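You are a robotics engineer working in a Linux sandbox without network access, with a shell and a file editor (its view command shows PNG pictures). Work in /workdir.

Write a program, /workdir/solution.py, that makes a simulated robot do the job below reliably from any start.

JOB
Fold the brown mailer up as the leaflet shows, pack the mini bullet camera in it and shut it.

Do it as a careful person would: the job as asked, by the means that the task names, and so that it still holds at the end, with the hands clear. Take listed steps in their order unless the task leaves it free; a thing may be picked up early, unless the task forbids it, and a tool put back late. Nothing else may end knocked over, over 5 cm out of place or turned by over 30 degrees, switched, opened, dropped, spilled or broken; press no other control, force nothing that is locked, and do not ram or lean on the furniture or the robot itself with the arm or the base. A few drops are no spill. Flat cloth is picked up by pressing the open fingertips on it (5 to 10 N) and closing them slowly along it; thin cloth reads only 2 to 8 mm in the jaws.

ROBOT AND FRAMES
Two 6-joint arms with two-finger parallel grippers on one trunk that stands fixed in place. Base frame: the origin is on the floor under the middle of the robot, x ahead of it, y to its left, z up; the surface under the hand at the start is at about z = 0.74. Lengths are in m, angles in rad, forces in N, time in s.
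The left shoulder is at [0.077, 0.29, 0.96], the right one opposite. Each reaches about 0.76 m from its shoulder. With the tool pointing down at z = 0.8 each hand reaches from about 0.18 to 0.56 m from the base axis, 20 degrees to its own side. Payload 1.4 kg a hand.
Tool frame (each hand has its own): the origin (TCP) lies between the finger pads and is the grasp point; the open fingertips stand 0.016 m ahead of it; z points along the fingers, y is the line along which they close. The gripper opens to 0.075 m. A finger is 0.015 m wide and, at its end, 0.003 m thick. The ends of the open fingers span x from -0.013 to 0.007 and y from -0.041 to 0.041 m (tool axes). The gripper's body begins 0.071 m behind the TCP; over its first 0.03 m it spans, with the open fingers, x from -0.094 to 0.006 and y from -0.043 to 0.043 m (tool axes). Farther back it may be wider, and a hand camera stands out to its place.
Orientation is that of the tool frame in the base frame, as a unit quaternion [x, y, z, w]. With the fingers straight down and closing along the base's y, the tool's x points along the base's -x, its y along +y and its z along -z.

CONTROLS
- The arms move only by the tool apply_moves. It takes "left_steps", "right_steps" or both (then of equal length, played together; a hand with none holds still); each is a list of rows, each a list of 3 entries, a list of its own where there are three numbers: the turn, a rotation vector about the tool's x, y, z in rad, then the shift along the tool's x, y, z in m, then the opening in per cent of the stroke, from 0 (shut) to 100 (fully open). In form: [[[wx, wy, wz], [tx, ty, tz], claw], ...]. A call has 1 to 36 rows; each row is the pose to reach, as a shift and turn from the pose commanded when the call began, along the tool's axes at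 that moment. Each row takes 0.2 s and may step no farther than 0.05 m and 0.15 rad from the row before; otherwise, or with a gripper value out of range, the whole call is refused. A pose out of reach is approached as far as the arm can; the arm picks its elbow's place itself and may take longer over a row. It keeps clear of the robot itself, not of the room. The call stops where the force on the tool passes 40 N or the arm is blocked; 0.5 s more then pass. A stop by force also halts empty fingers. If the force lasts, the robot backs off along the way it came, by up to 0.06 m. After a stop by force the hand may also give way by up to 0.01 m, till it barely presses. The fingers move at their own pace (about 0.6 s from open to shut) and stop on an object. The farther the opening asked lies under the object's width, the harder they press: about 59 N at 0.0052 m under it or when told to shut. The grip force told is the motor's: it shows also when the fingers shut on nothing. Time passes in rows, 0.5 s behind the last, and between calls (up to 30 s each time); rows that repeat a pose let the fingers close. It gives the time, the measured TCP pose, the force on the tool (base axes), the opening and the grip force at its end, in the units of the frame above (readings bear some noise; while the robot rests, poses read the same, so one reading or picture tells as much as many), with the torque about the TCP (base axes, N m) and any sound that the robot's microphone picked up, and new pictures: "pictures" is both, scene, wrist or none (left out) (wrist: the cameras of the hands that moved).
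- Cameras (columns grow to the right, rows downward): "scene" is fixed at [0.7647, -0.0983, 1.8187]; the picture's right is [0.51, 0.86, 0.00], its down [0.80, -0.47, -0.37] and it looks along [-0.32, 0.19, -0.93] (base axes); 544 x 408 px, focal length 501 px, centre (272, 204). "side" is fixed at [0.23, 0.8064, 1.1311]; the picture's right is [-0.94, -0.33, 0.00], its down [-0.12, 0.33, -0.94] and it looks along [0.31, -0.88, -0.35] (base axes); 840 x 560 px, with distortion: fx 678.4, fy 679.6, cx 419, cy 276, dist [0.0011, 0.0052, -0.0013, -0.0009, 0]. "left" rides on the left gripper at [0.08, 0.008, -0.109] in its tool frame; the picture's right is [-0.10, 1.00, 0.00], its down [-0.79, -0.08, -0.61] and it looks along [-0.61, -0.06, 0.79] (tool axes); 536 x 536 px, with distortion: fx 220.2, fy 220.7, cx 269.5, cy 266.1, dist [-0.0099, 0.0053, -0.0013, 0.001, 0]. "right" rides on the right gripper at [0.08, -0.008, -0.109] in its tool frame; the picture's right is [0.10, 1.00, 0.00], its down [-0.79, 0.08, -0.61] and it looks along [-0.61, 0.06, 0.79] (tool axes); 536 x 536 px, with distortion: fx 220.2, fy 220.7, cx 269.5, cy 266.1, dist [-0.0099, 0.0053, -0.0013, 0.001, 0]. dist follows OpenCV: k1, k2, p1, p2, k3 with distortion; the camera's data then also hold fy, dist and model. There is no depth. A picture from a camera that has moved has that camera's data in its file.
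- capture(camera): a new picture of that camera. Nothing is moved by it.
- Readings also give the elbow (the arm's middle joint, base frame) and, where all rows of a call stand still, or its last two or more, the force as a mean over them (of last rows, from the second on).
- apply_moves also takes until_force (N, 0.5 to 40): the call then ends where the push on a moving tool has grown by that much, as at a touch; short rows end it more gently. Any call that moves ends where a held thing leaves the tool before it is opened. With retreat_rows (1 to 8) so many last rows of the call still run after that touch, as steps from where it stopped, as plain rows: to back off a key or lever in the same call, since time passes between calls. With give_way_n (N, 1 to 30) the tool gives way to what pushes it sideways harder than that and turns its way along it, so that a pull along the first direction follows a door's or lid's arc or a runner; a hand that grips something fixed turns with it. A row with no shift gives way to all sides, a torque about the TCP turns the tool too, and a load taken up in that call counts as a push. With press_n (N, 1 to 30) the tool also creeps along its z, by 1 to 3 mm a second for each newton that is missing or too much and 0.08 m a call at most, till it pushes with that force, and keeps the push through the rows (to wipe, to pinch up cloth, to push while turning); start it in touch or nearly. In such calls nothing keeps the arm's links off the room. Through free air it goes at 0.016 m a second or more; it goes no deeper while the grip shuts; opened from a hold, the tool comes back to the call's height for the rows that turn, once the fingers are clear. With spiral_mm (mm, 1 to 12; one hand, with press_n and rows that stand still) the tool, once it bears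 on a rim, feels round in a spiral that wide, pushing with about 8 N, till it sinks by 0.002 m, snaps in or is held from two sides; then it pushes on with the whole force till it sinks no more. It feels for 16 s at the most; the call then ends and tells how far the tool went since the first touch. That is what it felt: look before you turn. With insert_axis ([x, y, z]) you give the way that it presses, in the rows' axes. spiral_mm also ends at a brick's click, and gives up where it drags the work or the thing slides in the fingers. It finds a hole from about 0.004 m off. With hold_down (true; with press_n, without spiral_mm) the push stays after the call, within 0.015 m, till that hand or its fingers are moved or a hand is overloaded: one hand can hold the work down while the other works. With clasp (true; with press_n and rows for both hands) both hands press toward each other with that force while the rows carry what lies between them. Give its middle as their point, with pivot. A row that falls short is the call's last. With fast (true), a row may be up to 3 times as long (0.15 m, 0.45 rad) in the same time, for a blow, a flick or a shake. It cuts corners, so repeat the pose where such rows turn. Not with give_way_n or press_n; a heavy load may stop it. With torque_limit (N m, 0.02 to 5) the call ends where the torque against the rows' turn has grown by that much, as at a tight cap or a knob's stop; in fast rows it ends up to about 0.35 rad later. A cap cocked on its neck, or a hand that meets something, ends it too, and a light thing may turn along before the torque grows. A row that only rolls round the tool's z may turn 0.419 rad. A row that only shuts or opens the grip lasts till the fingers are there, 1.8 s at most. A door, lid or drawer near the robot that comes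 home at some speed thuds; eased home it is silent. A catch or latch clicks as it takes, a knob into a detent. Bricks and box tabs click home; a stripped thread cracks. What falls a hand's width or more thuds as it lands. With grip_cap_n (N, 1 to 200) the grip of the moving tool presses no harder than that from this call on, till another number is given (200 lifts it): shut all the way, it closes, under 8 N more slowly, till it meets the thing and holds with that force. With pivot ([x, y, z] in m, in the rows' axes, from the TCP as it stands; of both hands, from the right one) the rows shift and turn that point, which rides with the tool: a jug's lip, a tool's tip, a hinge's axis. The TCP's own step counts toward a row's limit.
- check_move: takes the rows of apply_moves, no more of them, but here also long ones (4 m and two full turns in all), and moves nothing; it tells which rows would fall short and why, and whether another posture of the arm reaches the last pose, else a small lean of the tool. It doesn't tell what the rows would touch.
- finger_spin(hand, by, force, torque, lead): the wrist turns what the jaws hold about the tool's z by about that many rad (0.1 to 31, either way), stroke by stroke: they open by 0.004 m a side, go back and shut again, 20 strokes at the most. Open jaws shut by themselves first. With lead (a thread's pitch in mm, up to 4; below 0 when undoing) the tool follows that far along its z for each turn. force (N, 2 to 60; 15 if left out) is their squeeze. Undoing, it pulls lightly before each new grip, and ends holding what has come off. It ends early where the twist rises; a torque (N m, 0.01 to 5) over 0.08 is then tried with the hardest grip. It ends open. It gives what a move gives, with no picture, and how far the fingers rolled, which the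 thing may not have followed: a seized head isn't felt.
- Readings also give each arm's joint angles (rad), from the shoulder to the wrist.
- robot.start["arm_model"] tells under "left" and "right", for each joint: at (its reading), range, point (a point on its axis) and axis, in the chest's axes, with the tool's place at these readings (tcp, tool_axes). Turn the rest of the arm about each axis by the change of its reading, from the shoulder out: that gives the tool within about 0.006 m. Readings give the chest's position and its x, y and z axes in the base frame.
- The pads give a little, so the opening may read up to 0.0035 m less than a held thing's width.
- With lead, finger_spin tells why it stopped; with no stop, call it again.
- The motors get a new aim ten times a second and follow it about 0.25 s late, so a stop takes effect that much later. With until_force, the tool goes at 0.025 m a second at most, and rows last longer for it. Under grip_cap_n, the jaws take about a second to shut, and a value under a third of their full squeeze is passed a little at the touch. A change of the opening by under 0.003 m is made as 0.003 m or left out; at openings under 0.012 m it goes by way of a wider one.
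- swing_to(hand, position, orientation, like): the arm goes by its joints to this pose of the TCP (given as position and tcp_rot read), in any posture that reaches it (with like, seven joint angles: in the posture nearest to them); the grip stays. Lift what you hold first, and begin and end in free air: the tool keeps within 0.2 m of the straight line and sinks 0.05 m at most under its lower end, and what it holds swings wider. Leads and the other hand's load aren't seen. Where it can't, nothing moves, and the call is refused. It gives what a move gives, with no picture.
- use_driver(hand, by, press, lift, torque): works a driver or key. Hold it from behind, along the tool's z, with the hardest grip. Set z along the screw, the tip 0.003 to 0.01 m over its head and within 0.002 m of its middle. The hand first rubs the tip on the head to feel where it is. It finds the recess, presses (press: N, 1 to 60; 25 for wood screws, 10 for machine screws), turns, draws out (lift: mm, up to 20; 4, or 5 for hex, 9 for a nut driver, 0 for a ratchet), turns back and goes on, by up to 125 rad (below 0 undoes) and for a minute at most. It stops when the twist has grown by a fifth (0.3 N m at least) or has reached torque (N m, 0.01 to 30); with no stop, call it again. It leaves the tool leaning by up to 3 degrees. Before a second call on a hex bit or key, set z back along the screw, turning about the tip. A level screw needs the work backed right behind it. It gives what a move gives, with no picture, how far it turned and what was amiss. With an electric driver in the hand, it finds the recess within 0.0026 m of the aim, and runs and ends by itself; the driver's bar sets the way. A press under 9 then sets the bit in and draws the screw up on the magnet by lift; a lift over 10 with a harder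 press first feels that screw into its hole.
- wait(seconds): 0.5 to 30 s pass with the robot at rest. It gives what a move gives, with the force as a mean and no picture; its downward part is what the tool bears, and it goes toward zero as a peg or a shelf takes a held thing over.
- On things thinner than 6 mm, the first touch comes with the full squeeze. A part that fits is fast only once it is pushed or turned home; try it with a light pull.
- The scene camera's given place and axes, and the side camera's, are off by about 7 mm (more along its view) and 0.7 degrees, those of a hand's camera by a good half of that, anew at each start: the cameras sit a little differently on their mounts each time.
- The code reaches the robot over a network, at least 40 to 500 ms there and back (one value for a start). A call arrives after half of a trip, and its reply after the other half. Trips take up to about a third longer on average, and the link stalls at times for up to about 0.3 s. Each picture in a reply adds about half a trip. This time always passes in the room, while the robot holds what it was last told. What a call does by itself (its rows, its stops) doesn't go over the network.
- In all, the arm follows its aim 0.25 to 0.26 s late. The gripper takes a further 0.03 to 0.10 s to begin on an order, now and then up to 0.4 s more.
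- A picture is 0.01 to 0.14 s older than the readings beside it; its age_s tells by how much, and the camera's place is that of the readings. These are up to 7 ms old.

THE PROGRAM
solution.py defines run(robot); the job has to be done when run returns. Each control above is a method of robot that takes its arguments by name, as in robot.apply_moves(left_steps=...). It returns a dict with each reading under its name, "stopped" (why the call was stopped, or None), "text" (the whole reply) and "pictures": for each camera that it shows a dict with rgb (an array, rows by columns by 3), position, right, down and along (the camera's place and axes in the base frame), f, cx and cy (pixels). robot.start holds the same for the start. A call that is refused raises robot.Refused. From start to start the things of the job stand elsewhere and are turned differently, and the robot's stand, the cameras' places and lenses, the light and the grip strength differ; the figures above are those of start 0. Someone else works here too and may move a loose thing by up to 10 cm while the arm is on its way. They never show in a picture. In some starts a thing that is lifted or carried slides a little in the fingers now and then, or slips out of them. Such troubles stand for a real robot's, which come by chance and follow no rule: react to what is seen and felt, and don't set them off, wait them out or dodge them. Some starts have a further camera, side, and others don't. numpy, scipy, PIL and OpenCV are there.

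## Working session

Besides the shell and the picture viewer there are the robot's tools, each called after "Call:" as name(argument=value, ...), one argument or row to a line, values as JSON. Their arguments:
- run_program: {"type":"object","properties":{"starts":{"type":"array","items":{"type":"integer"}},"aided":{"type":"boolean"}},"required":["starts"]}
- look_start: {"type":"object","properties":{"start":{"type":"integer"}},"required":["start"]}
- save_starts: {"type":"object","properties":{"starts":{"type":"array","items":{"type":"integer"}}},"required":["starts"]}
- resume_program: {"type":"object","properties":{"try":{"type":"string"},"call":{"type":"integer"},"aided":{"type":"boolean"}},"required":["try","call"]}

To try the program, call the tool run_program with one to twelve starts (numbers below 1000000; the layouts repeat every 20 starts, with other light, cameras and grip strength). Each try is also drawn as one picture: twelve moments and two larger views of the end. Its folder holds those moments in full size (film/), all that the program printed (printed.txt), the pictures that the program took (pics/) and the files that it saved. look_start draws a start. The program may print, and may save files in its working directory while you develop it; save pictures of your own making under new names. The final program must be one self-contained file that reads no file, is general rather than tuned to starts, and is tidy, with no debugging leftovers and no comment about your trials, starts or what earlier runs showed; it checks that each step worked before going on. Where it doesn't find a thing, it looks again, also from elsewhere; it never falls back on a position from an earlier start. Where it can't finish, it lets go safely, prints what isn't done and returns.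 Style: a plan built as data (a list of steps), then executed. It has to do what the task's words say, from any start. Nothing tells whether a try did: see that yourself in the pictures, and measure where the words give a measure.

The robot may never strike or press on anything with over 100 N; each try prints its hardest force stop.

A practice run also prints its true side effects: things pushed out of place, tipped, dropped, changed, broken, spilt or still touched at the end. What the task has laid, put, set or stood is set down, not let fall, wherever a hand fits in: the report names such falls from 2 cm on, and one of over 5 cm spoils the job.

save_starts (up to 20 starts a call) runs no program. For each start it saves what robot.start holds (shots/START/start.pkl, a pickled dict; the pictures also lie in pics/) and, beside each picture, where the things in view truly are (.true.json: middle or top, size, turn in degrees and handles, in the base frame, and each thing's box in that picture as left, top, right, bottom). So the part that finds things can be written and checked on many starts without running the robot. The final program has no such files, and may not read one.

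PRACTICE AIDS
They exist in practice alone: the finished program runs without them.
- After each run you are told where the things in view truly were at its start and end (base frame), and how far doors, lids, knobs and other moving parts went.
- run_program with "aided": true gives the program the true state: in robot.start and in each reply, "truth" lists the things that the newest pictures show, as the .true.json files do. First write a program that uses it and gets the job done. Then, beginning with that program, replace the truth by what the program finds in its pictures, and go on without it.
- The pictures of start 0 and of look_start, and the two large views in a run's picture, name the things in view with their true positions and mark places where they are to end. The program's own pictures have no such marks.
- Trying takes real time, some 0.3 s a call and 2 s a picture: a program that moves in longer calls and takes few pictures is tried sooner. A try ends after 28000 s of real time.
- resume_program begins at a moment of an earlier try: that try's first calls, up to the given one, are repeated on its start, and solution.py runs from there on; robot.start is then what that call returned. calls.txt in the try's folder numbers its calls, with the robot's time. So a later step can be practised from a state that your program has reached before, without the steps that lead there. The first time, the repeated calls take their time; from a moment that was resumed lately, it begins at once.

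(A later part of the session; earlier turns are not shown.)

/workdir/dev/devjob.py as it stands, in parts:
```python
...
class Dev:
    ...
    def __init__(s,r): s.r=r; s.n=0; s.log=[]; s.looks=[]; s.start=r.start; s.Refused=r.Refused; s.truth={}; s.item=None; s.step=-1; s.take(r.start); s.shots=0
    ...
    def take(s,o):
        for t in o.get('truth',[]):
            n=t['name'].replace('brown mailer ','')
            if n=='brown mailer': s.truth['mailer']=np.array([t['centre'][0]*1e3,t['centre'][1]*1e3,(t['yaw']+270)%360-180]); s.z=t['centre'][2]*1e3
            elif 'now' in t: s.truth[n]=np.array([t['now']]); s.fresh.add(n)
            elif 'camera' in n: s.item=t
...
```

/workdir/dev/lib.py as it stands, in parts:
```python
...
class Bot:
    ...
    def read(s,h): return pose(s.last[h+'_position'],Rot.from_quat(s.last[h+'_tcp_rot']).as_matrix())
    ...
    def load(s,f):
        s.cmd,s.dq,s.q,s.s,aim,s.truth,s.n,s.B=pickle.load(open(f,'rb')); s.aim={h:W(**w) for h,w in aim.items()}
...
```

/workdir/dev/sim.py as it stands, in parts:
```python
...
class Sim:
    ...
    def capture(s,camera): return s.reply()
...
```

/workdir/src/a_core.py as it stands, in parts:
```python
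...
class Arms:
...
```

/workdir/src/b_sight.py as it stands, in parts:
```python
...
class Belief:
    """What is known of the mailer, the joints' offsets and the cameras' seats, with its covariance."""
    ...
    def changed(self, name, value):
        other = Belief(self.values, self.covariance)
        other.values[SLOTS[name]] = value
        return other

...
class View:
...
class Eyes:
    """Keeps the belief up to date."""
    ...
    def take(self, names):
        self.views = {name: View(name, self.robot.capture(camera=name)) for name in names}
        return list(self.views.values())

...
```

```bash
cd /workdir && cat src/e_job.py
```

```text
# ---------------------------------------------------------------- the job

RAISING, RAISED, FOLDING, SHUTTING = np.array([(350, 80, 42), (355, 30, 0), (425, 15, -4), (418, 5, 2)], float)     # x, y, heading
ASIDE = shift(420, -420, TABLE_Z)
SIDE_CREASES = ('outer wall', 'wall top', 'inner wall')


def hovering(x, y, z):
    return Aim(shift(x, y, z) @ DOWN, STROKE)


class Job:
    def __init__(self, robot):
        self.arms, self.eyes = Arms(robot), Eyes(robot)
        self.item = None            # the bullet camera's frame, where it was last seen
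        self.holding = None         # the hand that holds the mailer, and the function that lays out its ways
        self.held = {}              # those ways
        self.resting = set()
        self.clicks = dict.fromkeys(SIDES, 0)

    @property
    def mailer(self):
        return self.eyes.belief.mailer

    def angle(self, name):
        return self.eyes.belief[name][0]

    def around(self, side, load=0.0):
        other = OTHER[side]
        return Obstacles(FURNITURE + self.mailer.blocks(), balls(other, self.arms.arm[other].aim, True), load)

    # ---- looking and getting there

    def look(self, bent={}, slid=4.0, hands=SIDES):
        self.eyes.look([*self.eyes.fixed, *hands], slid, bent)

    def travel(self, side, goal, load=0.0):
        self.resting.discard(side)
        self.arms.correct(side, np.radians(self.eyes.belief[f'{side} joints']))
        self.arms.travel(side, goal, self.around(side, load))

    def rest(self, side):
        if side not in self.resting and not (self.holding and self.holding[0] == side):
            self.travel(side, hovering(360, 310 * SIDES[side], 920))
            self.resting.add(side)

    def approach(self, side, make, see=None, **choices):
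        """Goes above a place of work, looks from there, and lays out the hand's ways from what it sees."""
        self.rest(OTHER[side])
        for _ in range(4):
            choice = easiest(side, partial(make, self.mailer), **choices)
            above = make(self.mailer, **choice)['above'][0]
            self.travel(side, above)
            (see or partial(self.look, slid=1.5, hands=[side]))()
            self.arms.correct(side, np.radians(self.eyes.belief[f'{side} joints']))
            ways = make(self.mailer, **choice)
            if gap(self.arms.tool(side), ways['above'][0].tool)[0] < 20:
                self.arms.move(side, ways['above'], rest=0)
                return ways
        raise Trouble('things keep moving')

    def grasp(self, side, ways, force=200):
        self.arms.move(side, ways['reach'], pace=12)
        self.arms.move(side, ways['shut'], pace=100, rest=3, grip=force)

    def hold(self, holding):
        if holding == self.holding:
            return
        self.let_go()
        if holding:
            side, make = holding
            ways = self.approach(side, lambda mailer: make(mailer, side))
            self.holding, self.held = holding, ways
            if 'land' in ways:
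                self.arms.press(side, *ways['land'])
            else:
                self.grasp(side, ways)
                self.arms.move(side, ways['rise'])
            self.look({'back wall': 90} if make is upright_ways else {}, hands=[OTHER[side]])

    def let_go(self):
        if self.holding:
            side, self.holding = self.holding[0], None
            self.arms.move(side, self.held.get('open', []) + self.held['leave'], pace=25)

    def back_off(self):
        """Frees both hands, the one that holds the mailer last."""
        for side in sorted(SIDES, key=lambda side: bool(self.holding) and side == self.holding[0]):
            if self.holding and side == self.holding[0]:
                self.let_go()
            elif side not in self.resting:
                free = Aim(self.arms.tool(side), min(self.arms.width(side) + 20, STROKE))
                self.arms.move(side, [free, free.drawn_back(50)], pace=10)
            self.rest(side)

    # ---- the bullet camera

    def survey(self):
        for side in ('right', 'left'):
            self.arms.travel(side, hovering(340, 340 * SIDES[side], 950), Obstacles(FURNITURE))
        self.eyes.find_blank('scene', 240, 60)
        x, y, _ = self.eyes.belief['mailer']
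        x, y = np.clip(x + 10, 320, 390), np.clip(y + 70, 180, 310)
        for side, across in (('left', y), ('right', y - 310)):
            self.travel(side, hovering(x, across, 950))
            self.eyes.find_blank(side, 60, 10)
        if 'side' in self.eyes.fixed:
            try:
                self.eyes.find_blank('side', 40, 5)
            except Trouble:
                self.eyes.fixed.remove('side')
        self.find_item()

    def find_item(self):
        for y in (None, -200, -400, -30):
            if y:
                self.rest('left')
                self.travel('right', hovering(390, y, 950))
            self.eyes.take(['scene', 'right'])
            self.item = self.eyes.item((440, -200), 330)
            if self.item is not None:
                return
        raise Trouble('the bullet camera is not seen')

    def see_item(self):
        self.eyes.take(['right'])
        frame = self.eyes.item(self.item[:2, 3], 120)
        if frame is None:
            return self.find_item()
        self.item = frame @ turn(z=180 * round((heading(self.item) - heading(frame)) / 180))

    def take_item(self, lift, **choices):
        chosen = {}

        def make(_, half, **attitude):
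            chosen.update(attitude)
            return item_ways(self.item @ turn(z=half), lift=lift, **attitude)

        ways = self.approach('right', make, self.see_item, half=(0, 180), **choices)
        self.grasp('right', ways, 30)
        self.arms.move('right', ways['lifted'])
        return chosen

    def put_item(self, ways):
        """Carries the camera to a place and sets it down; tells whether it was still in the hand."""
        self.arms.move('right', ways['lifted'], pace=30)
        kept = self.arms.width('right') > 30
        if kept:
            self.arms.move('right', [ways['shut'][0].moved(z=-1)], pace=10)
            self.arms.move('right', ways['reach'], rest=3)
        self.arms.move('right', ways['above'])

    def set_aside(self):
        attitude = self.take_item(22, tilt=(0, 15, 30, -15, -30), flip=(1, -1), lean=(0, -10, 10))
        here = self.arms.arm['right'].aim

        def make(half):
            ways = item_ways(ASIDE @ turn(z=half), lift=22, **attitude)
            return {**ways, 'lifted': [here.toward(ways['lifted'][0], part) for part in np.linspace(0.1, 1, 10)]}

        self.put_item(make(**easiest('right', make, half=(0, 180, 25, -25, 155, -155))))
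        self.item = ASIDE
        self.see_item()

    def pack(self):
        attitude = self.take_item(90, tilt=(25,), flip=(1,), lean=(-10,))
        inside = self.mailer.frame @ shift(2, 0, CARD) @ turn(z=-8)
        self.travel('right', item_ways(inside, lift=90, **attitude)['lifted'][0], load=45)
        self.look(hands=['right'])
        self.arms.correct('right', np.radians(self.eyes.belief['right joints']))
        self.item = self.mailer.frame @ shift(2, 0, CARD) @ turn(z=-8)
        self.put_item(item_ways(self.item, opening=56, lift=90, **attitude))
        self.see_item()
        self.look()

    def is_aside(self):
        return self.item[1, 3] < -350 or self.is_packed()

    def is_packed(self):
        inside = inverse(self.mailer.frame) @ self.item
        return abs(inside[0, 3]) < 20 and abs(inside[1, 3]) < 28

    # ---- the folds

    def pinch_up(self, name, along, lean, flips):
        side, arms = 'left', self.arms
        ways = self.approach(side, partial(pinch_ways, name=name, along=along, lean=lean, dip=4), tilt=(0, -10, 10, -20, 20), flip=flips)
        higher = arms.press(side, *ways['land'])
        ways = {key: [replace(goal, tool=shift(z=higher) @ goal.tool) for goal in way] for key, way in ways.items()}
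        arms.move(side, ways['shut'], pace=100, rest=3, grip=CAP)
        if arms.width(side) > 30:
            arms.move(side, ways['roll'])
            arms.move(side, ways['unroll'], pace=30)
        arms.move(side, ways['leave'], pace=30)
        self.look({name: 14}, slid=8)

    def drag(self):
        ways = self.approach('left', partial(drag_ways, station=RAISING), angle=(45, 55), tilt=(0, -10, 10, -20, 20, -30, 30), flip=(-1, 1))
        self.grasp('left', ways)
        self.arms.move('left', ways['carry'])
        self.arms.move('left', ways['leave'])
        self.eyes.expect('mailer', RAISING, 10)
        self.look({'left back ear': 52}, slid=12)

    def raise_back(self):
        arms = self.arms
        ways = self.approach('left', partial(raise_ways, station=RAISED, final=FOLDING, angle=70, tilt=42, flip=-1))
        self.grasp('left', ways)
        arms.move('left', ways['slide'])
        self.eyes.expect('mailer', RAISED, 8)
        self.look({'back wall': 30, 'left back ear': 70}, slid=10, hands=['right'])
        self.resting.add('left')
        floor = self.approach('right', partial(floor_ways, side='right', u=-28, v=-10, tilt=25, lean=-10, press=20))
        self.resting.discard('left')
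        arms.press('right', *floor['land'])
        arms.move('left', ways['rise'])
        arms.move('right', [floor['leave'][0], floor['leave'][0].moved(-30, -40, 70), floor['leave'][0].moved(-50, -150, 120)])
        arms.move('left', ways['over'])
        arms.settle('left', 16, 2)
        arms.move('left', ways['ease'])
        arms.move('left', ways['open'], rest=3)
        arms.move('left', ways['leave'])
        self.eyes.expect('mailer', FOLDING, 10)
        self.look({'back wall': 66, 'left back ear': 18}, slid=12)

    def sweep(self, side, make, bent, most=12.0):
        ways = self.approach(side, partial(make, side=side))
        self.arms.move(side, ways['reach'], pace=12)
        self.arms.move(side, ways['sweep'], pace=12 if 'squeeze' in ways else 20)
        if most:
            self.arms.settle(side, most)
        if 'squeeze' in ways:
            self.arms.move(side, ways['squeeze'], pace=12, rest=2, grip=200)
        self.arms.move(side, ways['leave'], pace=25)
        self.look(bent)

    def roll(self, side):
        arms, other, clicks = self.arms, OTHER[side], self.arms.clicks
        ways = self.approach(side, partial(roll_ways, side=side))
        arms.move(other, self.held['tip'], pace=10)
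        arms.move(side, ways['reach'], pace=15)
        arms.move(other, self.held['level'], pace=10)
        arms.move(side, ways['sweep'][:7], pace=10)
        arms.move(other, self.held['ease'], pace=10)
        arms.move(side, ways['sweep'][7:] + ways['squeeze'], pace=10, grip=200)
        arms.move(side, [arms.arm[side].aim.opened(0)], rest=3)
        arms.move(side, ways['open'], rest=2)
        arms.move(side, ways['leave'])
        self.clicks[side] += arms.clicks - clicks
        self.look({'back wall': 87, **{f'{side} {name}': 90 for name in SIDE_CREASES}})

    def seat(self, side):
        arms, clicks = self.arms, self.arms.clicks
        ways = self.approach(side, partial(seat_ways, side=side, press=8))
        higher = arms.press(side, *ways['land'])
        for press in (18, 27, 36):
            if self.clicks[side] + arms.clicks - clicks < 2:
                goal = seat_ways(self.mailer, side, press)['land'][0]
                arms.move(side, [replace(goal, tool=shift(z=higher) @ goal.tool)], rest=2)
        arms.move(side, ways['leave'])
        self.clicks[side] += arms.clicks - clicks
        self.look({f'{side} {name}': 90 for name in SIDE_CREASES[1:]})

    def carry(self, station):
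        side = self.holding[0]
        self.rest(OTHER[side])
        self.arms.move(side, [steady_ways(state, side, 4)['rise'][0] for state in carry_states(self.mailer, station)])
        self.arms.settle(side, 6)
        self.eyes.expect('mailer', station, 5)
        self.look(slid=6)
        self.arms.correct(side, np.radians(self.eyes.belief[f'{side} joints']))
        self.held = steady_ways(self.mailer, side)
        self.arms.move(side, self.held['rise'])

    def bend_tuck(self):
        ways = self.approach('left', tuck_ways)
        self.grasp('left', ways)
        for part in ('bend', 'ease', 'open', 'leave'):
            self.arms.move('left', ways[part], rest=2)
        self.look({'tuck flap': 53, 'lid': -2})

    def shut(self):
        arms = self.arms
        ways = self.approach('left', close_ways)
        arms.move('left', ways['reach'], pace=12)
        arms.move('left', ways['sweep'][:4], pace=10)
        self.look({'lid': 35, 'tuck flap': 80}, hands=['right'])
        self.resting.add('left')
        self.hold(('right', rim_ways))
        self.resting.discard('left')
        arms.correct('left', np.radians(self.eyes.belief['left joints']))
        ways = close_ways(self.mailer)
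        arms.follow('left', ways['sweep'][4:], 7)
        for part in ('lower', 'press', 'leave'):
            arms.move('left', ways[part], pace=10)
        self.let_go()
        for side in SIDES:
            self.rest(side)
        self.look({'lid': 90, 'tuck flap': 88})

    def is_at(self, station, within=20.0):
        return np.all(np.abs(self.eyes.belief['mailer'] - station) < (within, within, within / 2))


# ---------------------------------------------------------------- the plan

@dataclass
class Step:
    goal: str
    act: callable
    done: callable
    holding: tuple = None   # the hand that holds the mailer meanwhile, and how
    back: int = 0           # how many steps to go back when it fails
    tries: int = 3


def bent(name, least, most=180):
    return lambda job: least < job.angle(name) < most


def ear_step(side, wall):
    name = f'{side} {wall} ear'
    make = partial(ear_ways, wall=wall, most={'front': 148, 'back': 160}[wall])
    return Step(f'fold the {name} in', lambda job: job.sweep(side, make, {name: 82}), bent(name, 70), (OTHER[side], floor_ways))


def nudge_step(side, angle, least, most):
    return Step(f'set the front wall between {least} and {most} degrees',
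                lambda job: job.sweep(side, partial(nudge_ways, angle=angle), {'front wall': (least + most) / 2}, 0),
                bent('front wall', least, most), (OTHER[side], floor_ways))


def side_steps(side, make):
    return [Step(f'roll the {side} side over its ears', lambda job: job.roll(side),
                 lambda job: sum(job.angle(f'{side} {name}') for name in SIDE_CREASES) > 250, (OTHER[side], make)),
            Step(f'click the {side} tabs into their slots', lambda job: job.seat(side), lambda job: job.clicks[side] >= 2, (OTHER[side], make))]


def wing_step(side):
    name = f'{side} lid wing'
    return Step(f'bend the {name}', lambda job: job.sweep(side, wing_ways, {name: 87, 'lid': job.angle('lid')}, 0), bent(name, 76), (OTHER[side], steady_ways))


PLAN = [
    Step('find the blank and the bullet camera', Job.survey, lambda job: job.item is not None),
    Step('set the bullet camera aside', Job.set_aside, Job.is_aside),
    Step('lift the left back ear', lambda job: job.pinch_up('left back ear', 6, 38, (-1, 1)), bent('left back ear', 10), tries=6),
    Step('draw the blank within reach of both hands', Job.drag, lambda job: job.is_at(RAISING, 25) and job.angle('left back ear') > 35, back=1),
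    Step('raise the back wall', Job.raise_back, bent('back wall', 48), back=2),
    Step('lift the front wall', lambda job: job.pinch_up('front wall', -40, 33, (1,)), bent('front wall', 10), tries=8),
    Step('raise the front wall', lambda job: job.sweep('left', front_wall_ways, {'front wall': 87}, 24), bent('front wall', 76), ('right', floor_ways), back=1),
    nudge_step('left', 64, 60, 80),
    ear_step('left', 'front'),
    ear_step('left', 'back'),
    ear_step('right', 'front'),
    ear_step('right', 'back'),
    nudge_step('right', 98, 82, 92),
    *side_steps('left', upright_ways),
    *side_steps('right', steady_ways),
    Step('pack the bullet camera', Job.pack, Job.is_packed),
    Step('set the mailer straight', lambda job: job.carry(SHUTTING), lambda job: job.is_at(SHUTTING, 10), ('right', steady_ways)),
    Step('bend the tuck flap', Job.bend_tuck, bent('tuck flap', 40), ('right', steady_ways)),
    wing_step('left'),
    wing_step('right'),
    Step('shut the lid with its flaps inside', Job.shut, lambda job: job.angle('lid') > 85 and job.angle('tuck flap') > 78),
]


def execute(job, plan):
    """Does each step that is not done yet. Returns the steps that are left."""
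    tried, number = [0] * len(plan), 0
    while number < len(plan):
        step = plan[number]
        if step.done(job):
            number += 1
            continue
        if tried[number] == step.tries:
            break
        tried[number] += 1
        try:
            job.hold(step.holding)
            step.act(job)
        except (Trouble, job.arms.robot.Refused) as trouble:
            print(f'{step.goal}: {trouble}')
            job.back_off()
            job.look(slid=10)
        if not step.done(job):
            number -= step.back
    return plan[number:]


def run(robot):
    job = Job(robot)
    left = execute(job, PLAN)
    job.back_off()
    for step in left:
        print('not done:', step.goal)
```

```bash
cd /workdir && cat dev/devjob.py dev/build.py dev/dry.py dev/h.py dev/p.py dev/crop.py dev/mont.py
```

```text
# ================================================================ development wrapper
import pickle,time,traceback
OPT=dict(oracle=False,first=0,last=99,peek=(),noside=False)
def short(n): return ''.join(w[0] for w in n.split())
def fmt(v,d=0): return ' '.join('%.*f'%(d,x) for x in np.ravel(v)).replace('-0 ','0 ')
def why(side,ways,around=None):
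    around=around or Obstacles(FURNITURE); o=[]
    for k,p in ways.items():
        Q=np.array([sum(motor_joints(side,g)) for g in p]); M=np.minimum(Q-LOWER,UPPER-Q); i,j=np.unravel_index(M.argmin(),M.shape)
        o.append('%s[%d] j%d%s %.2f r%.0f'%(k,i,j+1,'+' if UPPER[j]-Q[i,j]<Q[i,j]-LOWER[j] else '-',M[i,j],around.room(side,p)))
    return ' | '.join(o)
class Dev:
    out=None
    def __init__(s,r): s.r=r; s.n=0; s.log=[]; s.looks=[]; s.start=r.start; s.Refused=r.Refused; s.truth={}; s.item=None; s.step=-1; s.take(r.start); s.shots=0
    def say(s,*a): print(*a,file=s.out,flush=True)
    def take(s,o):
        for t in o.get('truth',[]):
            n=t['name'].replace('brown mailer ','')
            if n=='brown mailer': s.truth['mailer']=np.array([t['centre'][0]*1e3,t['centre'][1]*1e3,(t['yaw']+270)%360-180]); s.z=t['centre'][2]*1e3
            elif 'now' in t: s.truth[n]=np.array([t['now']]); s.fresh.add(n)
            elif 'camera' in n: s.item=t
    fresh=set(); z=741
    def __getattr__(s,k):
        f=getattr(s.r,k)
        def g(**a):
            s.n+=1; o=f(**a)
            if o.get('pictures') or k=='capture': s.take(o); s.shots+=1
            o2={x:y for x,y in o.items() if x!='pictures'}; o2['shot']=s.shots; o2['pictures']={n:{x:y for x,y in p.items() if x!='rgb'} for n,p in o.get('pictures',{}).items()}
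            s.last=o2; s.log.append(dict(n=s.n,k=k,a=a,o=o2,step=s.step))
            for l in o['text'].split('\n'):
                if any(w in l for w in('click','thud','crack','sound','HIT')): s.say('   heard #%d:'%s.n,l[:100])
            if o.get('stopped'): s.say('   stop #%d:'%s.n,o['stopped'][:100])
            return o
        return g
    def state(s): return ' '.join('%s=%.0f'%(short(n),s.truth[n][0]) for n in CREASES if n in s.truth and abs(s.truth[n][0]-s.shown.get(n,0))>1.5 and not s.shown.update({n:s.truth[n][0]}))+' @'+fmt(s.truth.get('mailer',[]))+(' z%.0f'%s.z if s.z>742.5 else '')
    shown={}
def plain(x):
    if isinstance(x,Aim): return ('Aim',vars(x))
    if isinstance(x,(Arm,Belief)): return (type(x).__name__,plain(vars(x)))
    if isinstance(x,dict): return {k:plain(v) for k,v in x.items()}
    if isinstance(x,list): return [plain(v) for v in x]
    if isinstance(x,tuple) and len(x)==2 and callable(x[1]): return ('hold',(x[0],x[1].__name__))
    return x
def unplain(x):
    if isinstance(x,tuple) and x and isinstance(x[0],str):
        if x[0]=='Aim': return Aim(**x[1])
        if x[0]=='hold': return (x[1][0],globals()[x[1][1]])
        if x[0] in('Arm','Belief'): c=globals()[x[0]]; o=c.__new__(c); vars(o).update(unplain(x[1])); return o
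    if isinstance(x,dict): return {k:unplain(v) for k,v in x.items()}
    if isinstance(x,list): return [unplain(v) for v in x]
    return x
def instrument(job,D):
    E,A=job.eyes,job.arms; look,take,move,item=E.look,E.take,A.move,E.item
    def take2(names):
        D.fresh=set(); D.taken={}
        for n in names:
            v=take([n]); D.taken[n]=(v[0] if v else None,D.last)
        E.views={n:v for n,(v,_) in D.taken.items() if v}; return list(E.views.values())
    def look2(names,slid,bent,*a):
        before=plain(E.belief); t=time.process_time(); ok=True
        try: look(names,slid,bent,*a)
        except Trouble:
            ok=False
            if not OPT['oracle']: raise
        finally:
            b=E.belief; T=D.truth; err={n:b[n][0]-T[n][0] for n in CREASES if n in T and n in D.fresh}; bad={n:e for n,e in err.items() if abs(e)>3}
            D.looks.append(dict(step=D.step,n=D.n,before=before,after=plain(b),slid=slid,bent=bent,truth=dict(T),fresh=set(D.fresh),item=D.item,readings={n:r for n,(v,r) in D.taken.items()}))
            D.say('  L%d #%d %s q%.2f %.0fs |'%(len(D.looks)-1,D.n,''.join(n[0] for n in names),agreement(b,list(E.views.values()))[1] if E.views else 1,time.process_time()-t),D.state() if T else ' '.join('%s=%.0f'%(short(n),b[n][0]) for n in CREASES if abs(b[n][0])>3)+' @'+fmt(b['mailer']),
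                  ('| d '+fmt(b['mailer']-T['mailer'])+' '+' '.join('%s%+.0f'%(short(n),e) for n,e in bad.items())) if T else '','' if ok else 'UNCLEAR')
            if OPT['oracle']:
                for n,e in bad.items():
                    if abs(e)>5: E.belief=E.belief.changed(n,T[n]); E.belief.loosen(n,2)
                if np.abs(b['mailer']-T['mailer']).max()>22: E.belief=E.belief.changed('mailer',T['mailer']); D.say('   POSE FIXED')
    def item2(*a):
        F=item(*a); t=D.item
        D.looks.append(dict(step=D.step,n=D.n,after=plain(E.belief),item=t,args=a,readings={n:r for n,(v,r) in D.taken.items()}))
        D.say('  I%d item'%(len(D.looks)-1),None if F is None else fmt([*F[:2,3],heading(F)]),'true',t and fmt([*np.multiply(t['centre'],1e3),t['yaw']])); return F
    def move2(side,path,*a,**k):
        move(side,path,*a,**k)
        if D.step in OPT['peek'] and side not in job.resting:
            for c in E.fixed: D.capture(camera=c)
            I=inverse(job.mailer.frame); T=I@A.tool(side); C=I@A.arm[side].aim.tool; r=A.reading
            D.say('    #%d %s'%(D.n,side[0]),'tip',fmt(place(T,TIP)),'err',fmt(place(T,TIP)-place(C,TIP)),'F',fmt(I[:3,:3]@r.get(side+'_mean force',r[side+'_contact_force'])),'w%.0f g%.0f |'%(A.width(side),r[side+'_grip_force']),D.state())
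    E.take,E.look,E.item,A.move=take2,look2,item2,move2
    hold=job.hold; depth=[0]
    def wrap(i,step):
        def done(j):
            if D.step!=i and D.out:
                pickle.dump(plain(dict(n=D.n,step=i,truth=D.truth,belief=E.belief,fixed=E.fixed,arm=A.arm,job={k:v for k,v in vars(j).items() if k not in('arms','eyes') and not callable(v)})),open('state_%d.pkl'%i,'wb'))
            if D.step!=i: D.say('S%d #%d %s'%(i,D.n,step.goal))
            D.step=i; return step.done(j)
        def act(j):
            try: step.act(j)
            except Exception as e: D.say('   TROUBLE #%d'%D.n,repr(e)[:200]); raise
        return replace(step,done=done,act=act)
    return [wrap(i,s) for i,s in enumerate(PLAN)]
def run(robot):
    D=Dev(robot); D.out=open('dev.txt','w'); job=Job(D); first=OPT['first']
    if OPT['noside']: job.eyes.fixed=['scene']
    if STATE:
        st=unplain(pickle.loads(STATE)); D.n=st['n']; D.truth=st['truth']; job.eyes.belief=st['belief']; job.eyes.fixed=st['fixed']; job.arms.arm=st['arm']; vars(job).update(st['job']); first=st['step']
    plan=instrument(job,D); plan=[s if i>=first else replace(s,done=lambda j,s=s:D.step<0 or s.done(j)) for i,s in enumerate(plan)][:OPT['last']+1]
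    try:
        left=execute(job,plan); D.say('END',[s.goal for s in left][:1]); print('left',[s.goal for s in left][:1]); job.back_off()
    except Exception: D.say(traceback.format_exc()[-900:]); print('exception at step',D.step)
    finally: pickle.dump(dict(calls=D.log,looks=D.looks),open('log.pkl','wb'))
"""build.py ["key=value, ..."] [state.pkl]: makes a dev solution.py;  build.py final: the tidy one"""
import sys,glob,py_compile,pickle
src='\n\n'.join(open(f).read() for f in sorted(glob.glob('/workdir/src/*.py')))
if sys.argv[1:]!=['final']:
    st=open(sys.argv[2],'rb').read() if len(sys.argv)>2 else None
    if st: print('resume at call',pickle.loads(st)['n'])
    src+='\n\n'+open('/workdir/dev/devjob.py').read()+'\nOPT.update(dict(%s))\nSTATE=%r\n'%(sys.argv[1] if len(sys.argv)>1 else '',st)
open('/workdir/solution.py','w').write(src)
py_compile.compile('/workdir/solution.py',doraise=True)
"""dry.py [layouts]: runs the plan on a robot that just goes where it is told; reports reach and room."""
exec(open('/workdir/dev/h.py').read())
class Dry:
    class Refused(Exception): pass
    def __init__(s,st):
        s.T={h:read_tool(st,h) for h in SIDES}; s.w={h:75. for h in SIDES}; s.start=s.reply(); s.start['pictures']={'scene':0}; s.rows=0; s.click=''
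    def reply(s,text=''):
        r={'stopped':None,'text':text,'pictures':{}}
        for h in SIDES: r.update({h+'_position':s.T[h][:3,3]/1e3,h+'_tcp_rot':Rotation.from_matrix(s.T[h][:3,:3]).as_quat(),h+'_width':max(s.w[h],40)/1e3,h+'_grip_force':0,h+'_contact_force':np.zeros(3)})
        return r
    def apply_moves(s,grip_cap_n=None,**k):
        for key,rows in k.items():
            h=key.split('_')[0]; w,t,c=rows[-1]; s.T[h]=s.T[h]@rigid(np.multiply(t,1e3),turn(*np.degrees(w))[:3,:3]); s.w[h]=c*.75; s.rows+=len(rows)
        return s.reply()
    def swing_to(s,**k): return s.reply()
def dry(n):
    st=pickle.load(open(f'/workdir/shots/{n}/start.pkl','rb')); it=[t for t in json.load(open(f'/workdir/shots/{n}/pics/000_scene.true.json'))['things'] if 'camera' in t['name']][0]
    R=Dry(st); job=Job(R); E,A=job.eyes,job.arms; notes={}; cur=[0]; looks=[0]
    E.take=lambda names:[]
    def fb(*a): E.belief=E.belief.changed('mailer',LAY[n])
    def look(names,slid,bent,*a):
        looks[0]+=len(names)
        for k,v in bent.items(): E.belief=E.belief.changed(k,v)
    E.find_blank,E.look=fb,look; E.item=lambda *a:job.item if job.item is not None else shift(*np.multiply(it['centre'][:2],1e3),TABLE_Z)@turn(z=it['yaw'])
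    A.tool=lambda side:A.arm[side].aim.tool
    mv=A.move
    def move(side,path,*a,**k):
        m=reach_margin(side,path); o=OTHER[side]; r=Obstacles(FURNITURE,balls(o,A.arm[o].aim,True)).room(side,path); e=notes.setdefault(cur[0],[9,99]); e[0]=min(e[0],m); e[1]=min(e[1],r); mv(side,path,*a,**k)
    A.move=move
    def wrap(i,s):
        def act(j):
            if 'click' in s.goal: j.clicks[s.goal.split()[2]]=2
            s.act(j)
        def done(j): cur[0]=i; return s.done(j)
        return replace(s,act=act,done=done)
    t=time.time()
    try: left=execute(job,[wrap(i,s) for i,s in enumerate(PLAN)])
    except Trouble as e: left=PLAN[cur[0]:]; print('  ',e)
    return '%d %s rows %d pics %d %.0fs | '%(n,[s.goal for s in left][:1],R.rows,looks[0],time.time()-t)+' '.join('S%d:%.2f/%.0f'%(i,*e) for i,e in notes.items() if e[0]<.08 or e[1]<8)
import multiprocessing as mp
with mp.Pool(2) as p:
    for l in p.imap(dry,[int(a) for a in sys.argv[1:]] or range(20)): print(l,flush=True)
"""Harness: loads src/*.py and the dev wrapper into one namespace."""
import os; os.environ['OMP_NUM_THREADS']=os.environ['OPENBLAS_NUM_THREADS']='1'
import sys,copy,pickle,glob,time,json,numpy as np
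for _f in sorted(glob.glob('/workdir/src/*.py'))+['/workdir/dev/devjob.py']: exec(compile(open(_f).read(),_f,'exec'),globals())
LAY=[(401,100,10),(338,140,-38),(272,145,-11),(380,175,27),(336,168,12),(297,50,-5),(384,150,22),(422,157,32),(282,57,-18),(405,43,27),(301,111,16),(365,201,10),(325,133,-12),(249,291,-17),(415,76,-34),(379,108,-35),(341,141,-12),(399,140,35),(321,131,30),(349,166,5)]
def mailer_at(x,y,yaw,ang={}): return Mailer(shift(x,y,TABLE_Z)@turn(z=yaw)).folded(ang)
def flat(w): return [g for v in w.values() for g in v]
def rank(side,make,around,n=3,**ch):
    R=[]
    for v in product(*ch.values()):
        p=flat(make(**dict(zip(ch,v)))); m,r=reach_margin(side,p),around.room(side,p); R.append((round(float(min(m/.15,r/15)),1),round(float(m),2),round(r),v))
    return sorted(R,key=lambda r:-r[0])[:n]
BOX={'front wall':88,'back wall':90,**{f'{h} {n}':90 for h in SIDES for n in('front ear','back ear','outer wall','wall top','inner wall')}}
def obst(m,other=None): return Obstacles(FURNITURE+m.blocks(),*([balls(*other,True)] if other else []))
def nearest(side,path,m,other=None,skip=()):
    R=[]
    for i,g in enumerate(path):
        B=balls(side,g)
        for n,(F,lo,hi) in zip(['table','stand']+list(PANELS),FURNITURE+m.blocks()):
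            if n in skip: continue
            p=place(inverse(F),B[:,:3]); d=np.linalg.norm(p-np.clip(p,lo,hi),axis=1)-B[:,3]; R.append((round(d.min()),i,int(d.argmin()),n))
        if other:
            C=balls(*other,True); d=np.linalg.norm(B[:,None,:3]-C[:,:3],axis=2)-B[:,3:]-C[:,3]-10; R.append((round(d.min()),i,tuple(map(int,np.unravel_index(d.argmin(),d.shape))),'arm'))
    return sorted(R,key=lambda r:r[0])[0]
"""Perception dev helpers."""
exec(open('/workdir/dev/h.py').read())
import json
def truth_belief(things,b=None):
    b=b or Belief()
    for t in things:
        n=t['name'].replace('brown mailer ','')
        if n=='brown mailer': b=b.changed('mailer',[t['centre'][0]*1e3,t['centre'][1]*1e3,t['yaw']+90])
        elif 'now' in t: b=b.changed(n,t['now'])
    return b
def draw(view,b,size=420,half=None):
    p=view.reading['pictures'][view.name]; K=np.vstack([np.c_[np.diag(view.focal),view.centre],(0,0,1)])
    im=cv2.undistort(p['rgb'],K,np.array(p.get('dist',np.zeros(5)),float))[...,::-1]; im=(255*(im/255.)**.8).astype('u1'); im[view.blind>0]=im[view.blind>0]*.6+(70,0,0)
    e,m=view.marks(b); px=view.project(view.frame(b),b.mailer.corners()); H,W=im.shape[:2]; lo=np.clip(px.min(0)-15,0,[W,H]); hi=np.clip(px.max(0)+15,0,[W,H]); c=(lo+hi)/2; z=size/max((hi-lo).max(),60)
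    im=cv2.warpAffine(im,np.array([[z,0,size/2-c[0]*z],[0,z,size/2-c[1]*z]]),(size,size),flags=cv2.INTER_CUBIC)
    for q,o,k in zip((e.pixels-c)*z+size/2,e.outer,m): cv2.circle(im,tuple(np.round(q*16).astype(int)),16,((0,200,0) if o else (255,255,0)) if k>0 else ((0,0,255) if o else (255,0,255)),-1,cv2.LINE_AA,4)
    return im
def sheet(O,cols=4):
    O=O+[O[0]*0]*(-len(O)%min(cols,len(O))); cv2.imwrite('/workdir/dev/m.png',np.vstack([np.hstack(O[i:i+cols]) for i in range(0,len(O),cols)]))
"""crop.py run cam x y z half zoom idx... : crops pictures round a base point (mm)"""
import sys,json,glob,numpy as np,cv2
run,cam=sys.argv[1:3]; P=np.array(sys.argv[3:6],float)/1e3; half=int(sys.argv[6]); zoom=float(sys.argv[7]); cols=int(sys.argv[8])
F=sorted(glob.glob(f'/workdir/runs/{run}_*/pics/*_{cam}.png')); idx=[int(i) for i in sys.argv[9:]] or range(len(F)); O=[]
for i in idx:
    j=json.load(open(F[i][:-4]+'.json')); d=P-j['position']; z=d@j['along']; u=j['cx']+j['f']*(d@j['right'])/z; v=j['cy']+j['f']*(d@j['down'])/z
    im=cv2.warpAffine(cv2.imread(F[i]),np.array([[zoom,0,(half-u)*zoom],[0,zoom,(half*.8-v)*zoom]]),(int(2*half*zoom),int(1.6*half*zoom)),flags=cv2.INTER_CUBIC)
    im=(255*(im/255.)**.75).astype('u1'); cv2.putText(im,F[i][-12:-4],(3,12),0,.4,(0,255,255)); O.append(im)
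O+=[O[0]*0]*(-len(O)%min(cols,len(O))); cv2.imwrite('/workdir/dev/m.png',np.vstack([np.hstack(O[i:i+cols]) for i in range(0,len(O),cols)]))
import sys
from PIL import Image, ImageDraw
def mont(files,out,cols=3,scale=1.0,gamma=0.8):
    ims=[]
    for f in files:
        im=Image.open(f).convert('RGB').point(lambda v:255*(v/255)**gamma)
        if scale!=1: im=im.resize((int(im.width*scale),int(im.height*scale)),Image.LANCZOS)
        ImageDraw.Draw(im).text((4,4),f.split('/')[-1],fill=(255,255,0)); ims.append(im)
    w=max(i.width for i in ims);h=max(i.height for i in ims)
    cols=min(cols,len(ims))
    W=Image.new('RGB',(w*cols,h*((len(ims)+cols-1)//cols)))
    for i,im in enumerate(ims): W.paste(im,((i%cols)*w,(i//cols)*h))
    W.save(out)
if __name__=='__main__': mont(sys.argv[3:],'/workdir/dev/m.png',int(sys.argv[1]),float(sys.argv[2]))
```

```bash
cd /workdir && time python3 dev/dry.py 2>&1 | tail -60
```

```text
0 [] rows 1791 pics 137 4s | S6:0.41/7 S15:0.41/5 S16:0.95/-9 S17:0.41/-10
1 [] rows 1791 pics 137 4s | S6:0.41/7 S15:0.41/5 S16:0.95/-9 S17:0.41/-10
2 [] rows 1783 pics 137 4s | S6:0.41/7 S15:0.41/5 S16:0.95/-9 S17:0.41/-10
3 [] rows 1778 pics 137 4s | S6:0.41/7 S15:0.41/5 S16:0.95/-9 S17:0.41/-10
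4 [] rows 1786 pics 137 4s | S6:0.41/7 S15:0.41/5 S16:0.95/-9 S17:0.41/-10
5 [] rows 1797 pics 137 4s | S6:0.41/7 S15:0.41/5 S16:0.95/-9 S17:0.41/-10
6 [] rows 1782 pics 137 4s | S6:0.41/7 S15:0.41/5 S16:0.95/-9 S17:0.41/-10
7 [] rows 1786 pics 137 4s | S6:0.41/7 S15:0.41/5 S16:0.95/-9 S17:0.41/-10
8 [] rows 1801 pics 137 3s | S6:0.41/7 S15:0.41/5 S16:0.95/-9 S17:0.41/-10
9 [] rows 1786 pics 137 4s | S6:0.41/7 S15:0.41/5 S16:0.95/-9 S17:0.41/-10
10 [] rows 1788 pics 137 3s | S6:0.41/7 S15:0.41/5 S16:0.95/-9 S17:0.41/-10
11 [] rows 1786 pics 137 4s | S0:0.08/99 S6:0.41/7 S15:0.41/5 S16:0.95/-9 S17:0.41/-10
12 [] rows 1790 pics 137 3s | S6:0.41/7 S15:0.41/5 S16:0.95/-9 S17:0.41/-10
13 [] rows 1789 pics 137 4s | S3:0.04/-2 S6:0.41/7 S15:0.41/5 S16:0.95/-9 S17:0.41/-10
14 ['draw the blank within reach of both hands'] rows 188 pics 14 2s | 
15 [] rows 1799 pics 137 4s | S3:-0.01/-1 S6:0.41/7 S15:0.41/5 S16:0.95/-9 S17:0.41/-10
16 [] rows 1786 pics 137 3s | S6:0.41/7 S15:0.41/5 S16:0.95/-9 S17:0.41/-10
17 [] rows 1779 pics 137 3s | S6:0.41/7 S15:0.41/5 S16:0.95/-9 S17:0.41/-10
18 [] rows 1802 pics 137 3s | S6:0.41/7 S15:0.41/5 S16:0.95/-9 S17:0.41/-10
19 [] rows 1785 pics 137 3s | S6:0.41/7 S15:0.41/5 S16:0.95/-9 S17:0.41/-10
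draw the blank within reach of both hands: the left arm cannot get there
draw the blank within reach of both hands: the left arm cannot get there
draw the blank within reach of both hands: the left arm cannot get there
real	0m36.852s
user	1m8.934s
sys	0m0.253s
```

```bash
cd /workdir && python3 dev/build.py "oracle=True"
```

```text
(no output)
```

Call:
run_program(
  starts=[0],
  aided=true,
)

```text
start 0: the program ran to its end; ended at 6 s after 4 calls; force stops 0; side effects: none; picture: runs/055_start0/film.png
truly, at the start (base frame, m): brown mailer middle [0.401, 0.1, 0.741], turned -80.0 degrees; mini bullet camera middle [0.537, -0.235, 0.761], turned 145.0 degrees; brown mailer inside top [0.405, 0.101, 0.743], turned -80.0 degrees; brown mailer front wall middle [0.319, 0.086, 0.741], turned to 0.0 degrees (shut 90.0, open 0.0); brown mailer left front ear middle [0.301, 0.199, 0.741], turned to -0.0 degrees (shut 90.0, open 0.0); brown mailer left outer wall middle [0.38, 0.221, 0.741], turned to -0.0 degrees (shut 90.0, open 0.0); brown mailer right front ear middle [0.339, -0.025, 0.741], turned to -0.0 degrees (shut 90.0, open 0.0); brown mailer left wall top middle [0.375, 0.253, 0.741], turned to 0.0 degrees (shut 90.0, open 0.0); brown mailer back wall middle [0.483, 0.114, 0.741], turned to -0.0 degrees (shut 90.0, open 0.0); brown mailer left inner wall middle [0.369, 0.284, 0.741], turned to 0.0 degrees (shut 90.0, open 0.0); brown mailer right outer wall middle [0.421, -0.02, 0.741], turned to -0.0 degrees (shut 90.0, open 0.0); brown mailer left back ear middle [0.462, 0.226, 0.741], turned to 0.0 degrees (shut 90.0, open 0.0); brown mailer right wall top middle [0.427, -0.052, 0.741], turned to 0.0 degrees (shut 90.0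, open 0.0); brown mailer right back ear middle [0.5, 0.002, 0.741], turned to 0.0 degrees (shut 90.0, open 0.0); brown mailer right inner wall middle [0.432, -0.084, 0.741], turned to 0.0 degrees (shut 90.0, open 0.0); brown mailer lid middle [0.563, 0.128, 0.741], turned to -0.0 degrees (shut 90.0, open 0.0)
truly, at the end (base frame, m): brown mailer middle [0.401, 0.1, 0.741], turned -80.0 degrees; mini bullet camera middle [0.537, -0.235, 0.761], turned 145.0 degrees; brown mailer inside top [0.405, 0.101, 0.743], turned -80.0 degrees; brown mailer left inner wall middle [0.369, 0.284, 0.741], turned to 0.0 degrees (shut 90.0, open 0.0); brown mailer left wall top middle [0.375, 0.253, 0.741], turned to 0.0 degrees (shut 90.0, open 0.0); brown mailer left outer wall middle [0.38, 0.221, 0.741], turned to -0.0 degrees (shut 90.0, open 0.0); brown mailer left front ear middle [0.301, 0.199, 0.741], turned to -0.0 degrees (shut 90.0, open 0.0); brown mailer left back ear middle [0.462, 0.226, 0.741], turned to 0.0 degrees (shut 90.0, open 0.0); brown mailer left lid wing middle [0.546, 0.23, 0.741], turned to 0.0 degrees (shut 90.0, open 0.0); brown mailer front wall middle [0.319, 0.086, 0.741], turned to 0.0 degrees (shut 90.0, open 0.0); brown mailer back wall middle [0.483, 0.114, 0.741], turned to -0.0 degrees (shut 90.0, open 0.0); brown mailer right inner wall middle [0.432, -0.084, 0.741], turned to 0.0 degrees (shut 90.0, open 0.0); brown mailer right wall top middle [0.427, -0.052, 0.741], turned to 0.0 degrees (shut 90.0, open 0.0); brown mailer lid middle [0.563, 0.128, 0.741], turned to -0.0 degrees (shut 90.0, open 0.0); brown mailer right front ear middle [0.339, -0.025, 0.741], turned to -0.0 degrees (shut 90.0, open 0.0); brown mailer right outer wall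 middle [0.421, -0.02, 0.741], turned to -0.0 degrees (shut 90.0, open 0.0)
truly, parts that move: brown mailer front wall turns from 90 (shut) to 0 (open) degrees: 0 at the start, 0 to 0 on the way, 0 at the end; brown mailer left front ear turns from 90 (shut) to 0 (open) degrees: -0 at the start, -0 to -0 on the way, -0 at the end; brown mailer left outer wall turns from 90 (shut) to 0 (open) degrees: -0 at the start, -0 to -0 on the way, -0 at the end; brown mailer right front ear turns from 90 (shut) to 0 (open) degrees: -0 at the start, -0 to -0 on the way, -0 at the end; brown mailer left wall top turns from 90 (shut) to 0 (open) degrees: 0 at the start, 0 to 0 on the way, 0 at the end; brown mailer back wall turns from 90 (shut) to 0 (open) degrees: -0 at the start, -0 to -0 on the way, -0 at the end; brown mailer left inner wall turns from 90 (shut) to 0 (open) degrees: 0 at the start, 0 to 0 on the way, 0 at the end; brown mailer right outer wall turns from 90 (shut) to 0 (open) degrees: -0 at the start, -0 to -0 on the way, -0 at the end
exception at step 0
```

```bash
cd /workdir && cat runs/055_start0/dev.txt; python3 -c "
import pickle
L=pickle.load(open('runs/055_start0/log.pkl','rb'))
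for c in L['calls']: print(c['k'],list(c['o'].keys()), c['o']['text'][:600] if c['k']=='capture' else '')
"
```

```text
S0 #0 find the blank and the bullet camera
   TROUBLE #4 KeyError('left_position')
 rim &= (np.abs((along * sight).sum(axis=1)) < 0.95) & ~self.behind_arms(belief, eye, points)
                                                           ~~~~~~~~~~~~~~~~^^^^^^^^^^^^^^^^^^^^^
  File "solution.py", line 609, in behind_arms
    arms = np.vstack([balls(side, Aim(chain(side, belief.arm_joints(side, self.reading))[0])) for side in SIDES if side != self.name])
                                                  ~~~~~~~~~~~~~~~~~^^^^^^^^^^^^^^^^^^^^
  File "solution.py", line 557, in arm_joints
    return backward(side, read_tool(reading, side)) + np.radians(self[f'{side} joints'])
                          ~~~~~~~~~^^^^^^^^^^^^^^^
  File "solution.py", line 321, in read_tool
    return rigid(np.multiply(reading[f'{side}_position'], 1000), Rotation.from_quat(reading[f'{side}_tcp_rot']).as_matrix())
                             ~~~~~~~^^^^^^^^^^^^^^^^^^^^
KeyError: 'left_position'

apply_moves ['stopped', 'text', 't', 'left_position', 'left_tcp_rot', 'left_contact_force', 'left_ft_torque', 'left_width', 'left_grip_force', 'left_joint angles', 'left_elbow', 'right_position', 'right_tcp_rot', 'right_contact_force', 'right_ft_torque', 'right_width', 'right_grip_force', 'right_joint angles', 'right_elbow', "right joints allow a turn about the tool's z of", 'chest position', 'chest axes', 'truth', 'shot', 'pictures'] 
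apply_moves ['stopped', 'text', 't', 'left_position', 'left_tcp_rot', 'left_contact_force', 'left_ft_torque', 'left_width', 'left_grip_force', 'left_joint angles', 'left_elbow', 'right_position', 'right_tcp_rot', 'right_contact_force', 'right_ft_torque', 'right_width', 'right_grip_force', 'right_joint angles', 'right_elbow', "left joints allow a turn about the tool's z of", 'chest position', 'chest axes', 'truth', 'shot', 'pictures'] 
swing_to ['stopped', 'text', 't', 'left_position', 'left_tcp_rot', 'left_contact_force', 'left_ft_torque', 'left_width', 'left_grip_force', 'left_joint angles', 'left_elbow', 'right_position', 'right_tcp_rot', 'right_contact_force', 'right_ft_torque', 'right_width', 'right_grip_force', 'right_joint angles', 'right_elbow', 'chest position', 'chest axes', 'truth', 'shot', 'pictures'] 
capture ['stopped', 'text', 'taken', 'truth', 'shot', 'pictures'] taken
```

```bash
cd /workdir && python3 - <<'E'
import re
p='src/b_sight.py'; s=open(p).read()
s=s.replace("""    def __init__(self, robot):
        self.robot = robot
        self.belief = Belief().changed('mailer', (340, 150, 0))
        self.fixed = [name for name in ('scene', 'side') if name in robot.start['pictures']]""","""    def __init__(self, arms):
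        self.arms = arms
        self.belief = Belief().changed('mailer', (340, 150, 0))
        self.fixed = [name for name in ('scene', 'side') if name in arms.robot.start['pictures']]""")
s=s.replace("View(name, self.robot.capture(camera=name))","View(name, {**self.arms.reading, **self.arms.robot.capture(camera=name)})")
open(p,'w').write(s)
p='src/e_job.py'; s=open(p).read()
s=s.replace("        self.arms, self.eyes = Arms(robot), Eyes(robot)\n","        self.arms = Arms(robot)\n        self.eyes = Eyes(self.arms)\n")
open(p,'w').write(s)
p='dev/devjob.py'; s=open(p).read()
s=s.replace("v=take([n]); D.taken[n]=(v[0] if v else None,D.last)","v=take([n]); D.taken[n]=(v[0] if v else None,{**{k:x for k,x in A.reading.items() if k not in('truth','text')},**D.last})")
open(p,'w').write(s)
E
python3 dev/build.py "oracle=True"
```

```text
(no output)
```

Call:
run_program(
  starts=[0],
  aided=true,
)

```text
start 0: the program ran to its end; ended at 94 s after 91 calls; force stops 0; side effects: none; picture: runs/056_start0/film.png
truly, at the start (base frame, m): brown mailer middle [0.401, 0.1, 0.741], turned -80.0 degrees; mini bullet camera middle [0.537, -0.235, 0.761], turned 145.0 degrees; brown mailer inside top [0.405, 0.101, 0.743], turned -80.0 degrees; brown mailer front wall middle [0.319, 0.086, 0.741], turned to 0.0 degrees (shut 90.0, open 0.0); brown mailer left front ear middle [0.301, 0.199, 0.741], turned to -0.0 degrees (shut 90.0, open 0.0); brown mailer left outer wall middle [0.38, 0.221, 0.741], turned to -0.0 degrees (shut 90.0, open 0.0); brown mailer right front ear middle [0.339, -0.025, 0.741], turned to -0.0 degrees (shut 90.0, open 0.0); brown mailer left wall top middle [0.375, 0.253, 0.741], turned to 0.0 degrees (shut 90.0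, open 0.0); brown mailer back wall middle [0.483, 0.114, 0.741], turned to -0.0 degrees (shut 90.0, open 0.0); brown mailer left inner wall middle [0.369, 0.284, 0.741], turned to 0.0 degrees (shut 90.0, open 0.0); brown mailer right outer wall middle [0.421, -0.02, 0.741], turned to -0.0 degrees (shut 90.0, open 0.0); brown mailer left back ear middle [0.462, 0.226, 0.741], turned to 0.0 degrees (shut 90.0, open 0.0); brown mailer right wall top middle [0.427, -0.052, 0.741], turned to 0.0 degrees (shut 90.0, open 0.0); brown mailer right back ear middle [0.5, 0.002, 0.741], turned to 0.0 degrees (shut 90.0, open 0.0); brown mailer right inner wall middle [0.432, -0.084, 0.741], turned to 0.0 degrees (shut 90.0, open 0.0); brown mailer lid middle [0.563, 0.128, 0.741], turned to -0.0 degrees (shut 90.0, open 0.0)
truly, at the end (base frame, m): brown mailer middle [0.401, 0.1, 0.741], turned -80.0 degrees; mini bullet camera middle [0.537, -0.235, 0.761], turned 145.0 degrees; brown mailer inside top [0.405, 0.101, 0.743], turned -80.0 degrees; brown mailer left inner wall middle [0.369, 0.284, 0.741], turned to 0.0 degrees (shut 90.0, open 0.0); brown mailer left wall top middle [0.375, 0.253, 0.741], turned to 0.0 degrees (shut 90.0, open 0.0); brown mailer left outer wall middle [0.38, 0.221, 0.741], turned to -0.0 degrees (shut 90.0, open 0.0); brown mailer left front ear middle [0.301, 0.199, 0.741], turned to -0.0 degrees (shut 90.0, open 0.0); brown mailer left back ear middle [0.462, 0.226, 0.741], turned to 0.0 degrees (shut 90.0, open 0.0); brown mailer left lid wing middle [0.546, 0.23, 0.741], turned to 0.0 degrees (shut 90.0, open 0.0); brown mailer front wall middle [0.319, 0.086, 0.741], turned to 0.0 degrees (shut 90.0, open 0.0); brown mailer back wall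 middle [0.483, 0.114, 0.741], turned to -0.0 degrees (shut 90.0, open 0.0); brown mailer right inner wall middle [0.432, -0.084, 0.741], turned to 0.0 degrees (shut 90.0, open 0.0); brown mailer right wall top middle [0.427, -0.052, 0.741], turned to 0.0 degrees (shut 90.0, open 0.0); brown mailer lid middle [0.563, 0.128, 0.741], turned to -0.0 degrees (shut 90.0, open 0.0); brown mailer right front ear middle [0.339, -0.025, 0.741], turned to -0.0 degrees (shut 90.0, open 0.0); brown mailer right outer wall middle [0.421, -0.02, 0.741], turned to -0.0 degrees (shut 90.0, open 0.0)
truly, parts that move: brown mailer front wall turns from 90 (shut) to 0 (open) degrees: 0 at the start, 0 to 0 on the way, 0 at the end; brown mailer left front ear turns from 90 (shut) to 0 (open) degrees: -0 at the start, -0 to -0 on the way, -0 at the end; brown mailer left outer wall turns from 90 (shut) to 0 (open) degrees: -0 at the start, -0 to -0 on the way, -0 at the end; brown mailer right front ear turns from 90 (shut) to 0 (open) degrees: -0 at the start, -0 to -0 on the way, -0 at the end; brown mailer left wall top turns from 90 (shut) to 0 (open) degrees: 0 at the start, 0 to 0 on the way, 0 at the end; brown mailer back wall turns from 90 (shut) to 0 (open) degrees: -0 at the start, -0 to -0 on the way, -0 at the end; brown mailer left inner wall turns from 90 (shut) to 0 (open) degrees: 0 at the start, 0 to 0 on the way, 0 at the end; brown mailer right outer wall turns from 90 (shut) to 0 (open) degrees: -0 at the start, -0 to -0 on the way, -0 at the end
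set the bullet camera aside: things keep moving
set the bullet camera aside: things keep moving
set the bullet camera aside: the right arm cannot get there
left ['set the bullet camera aside']
```

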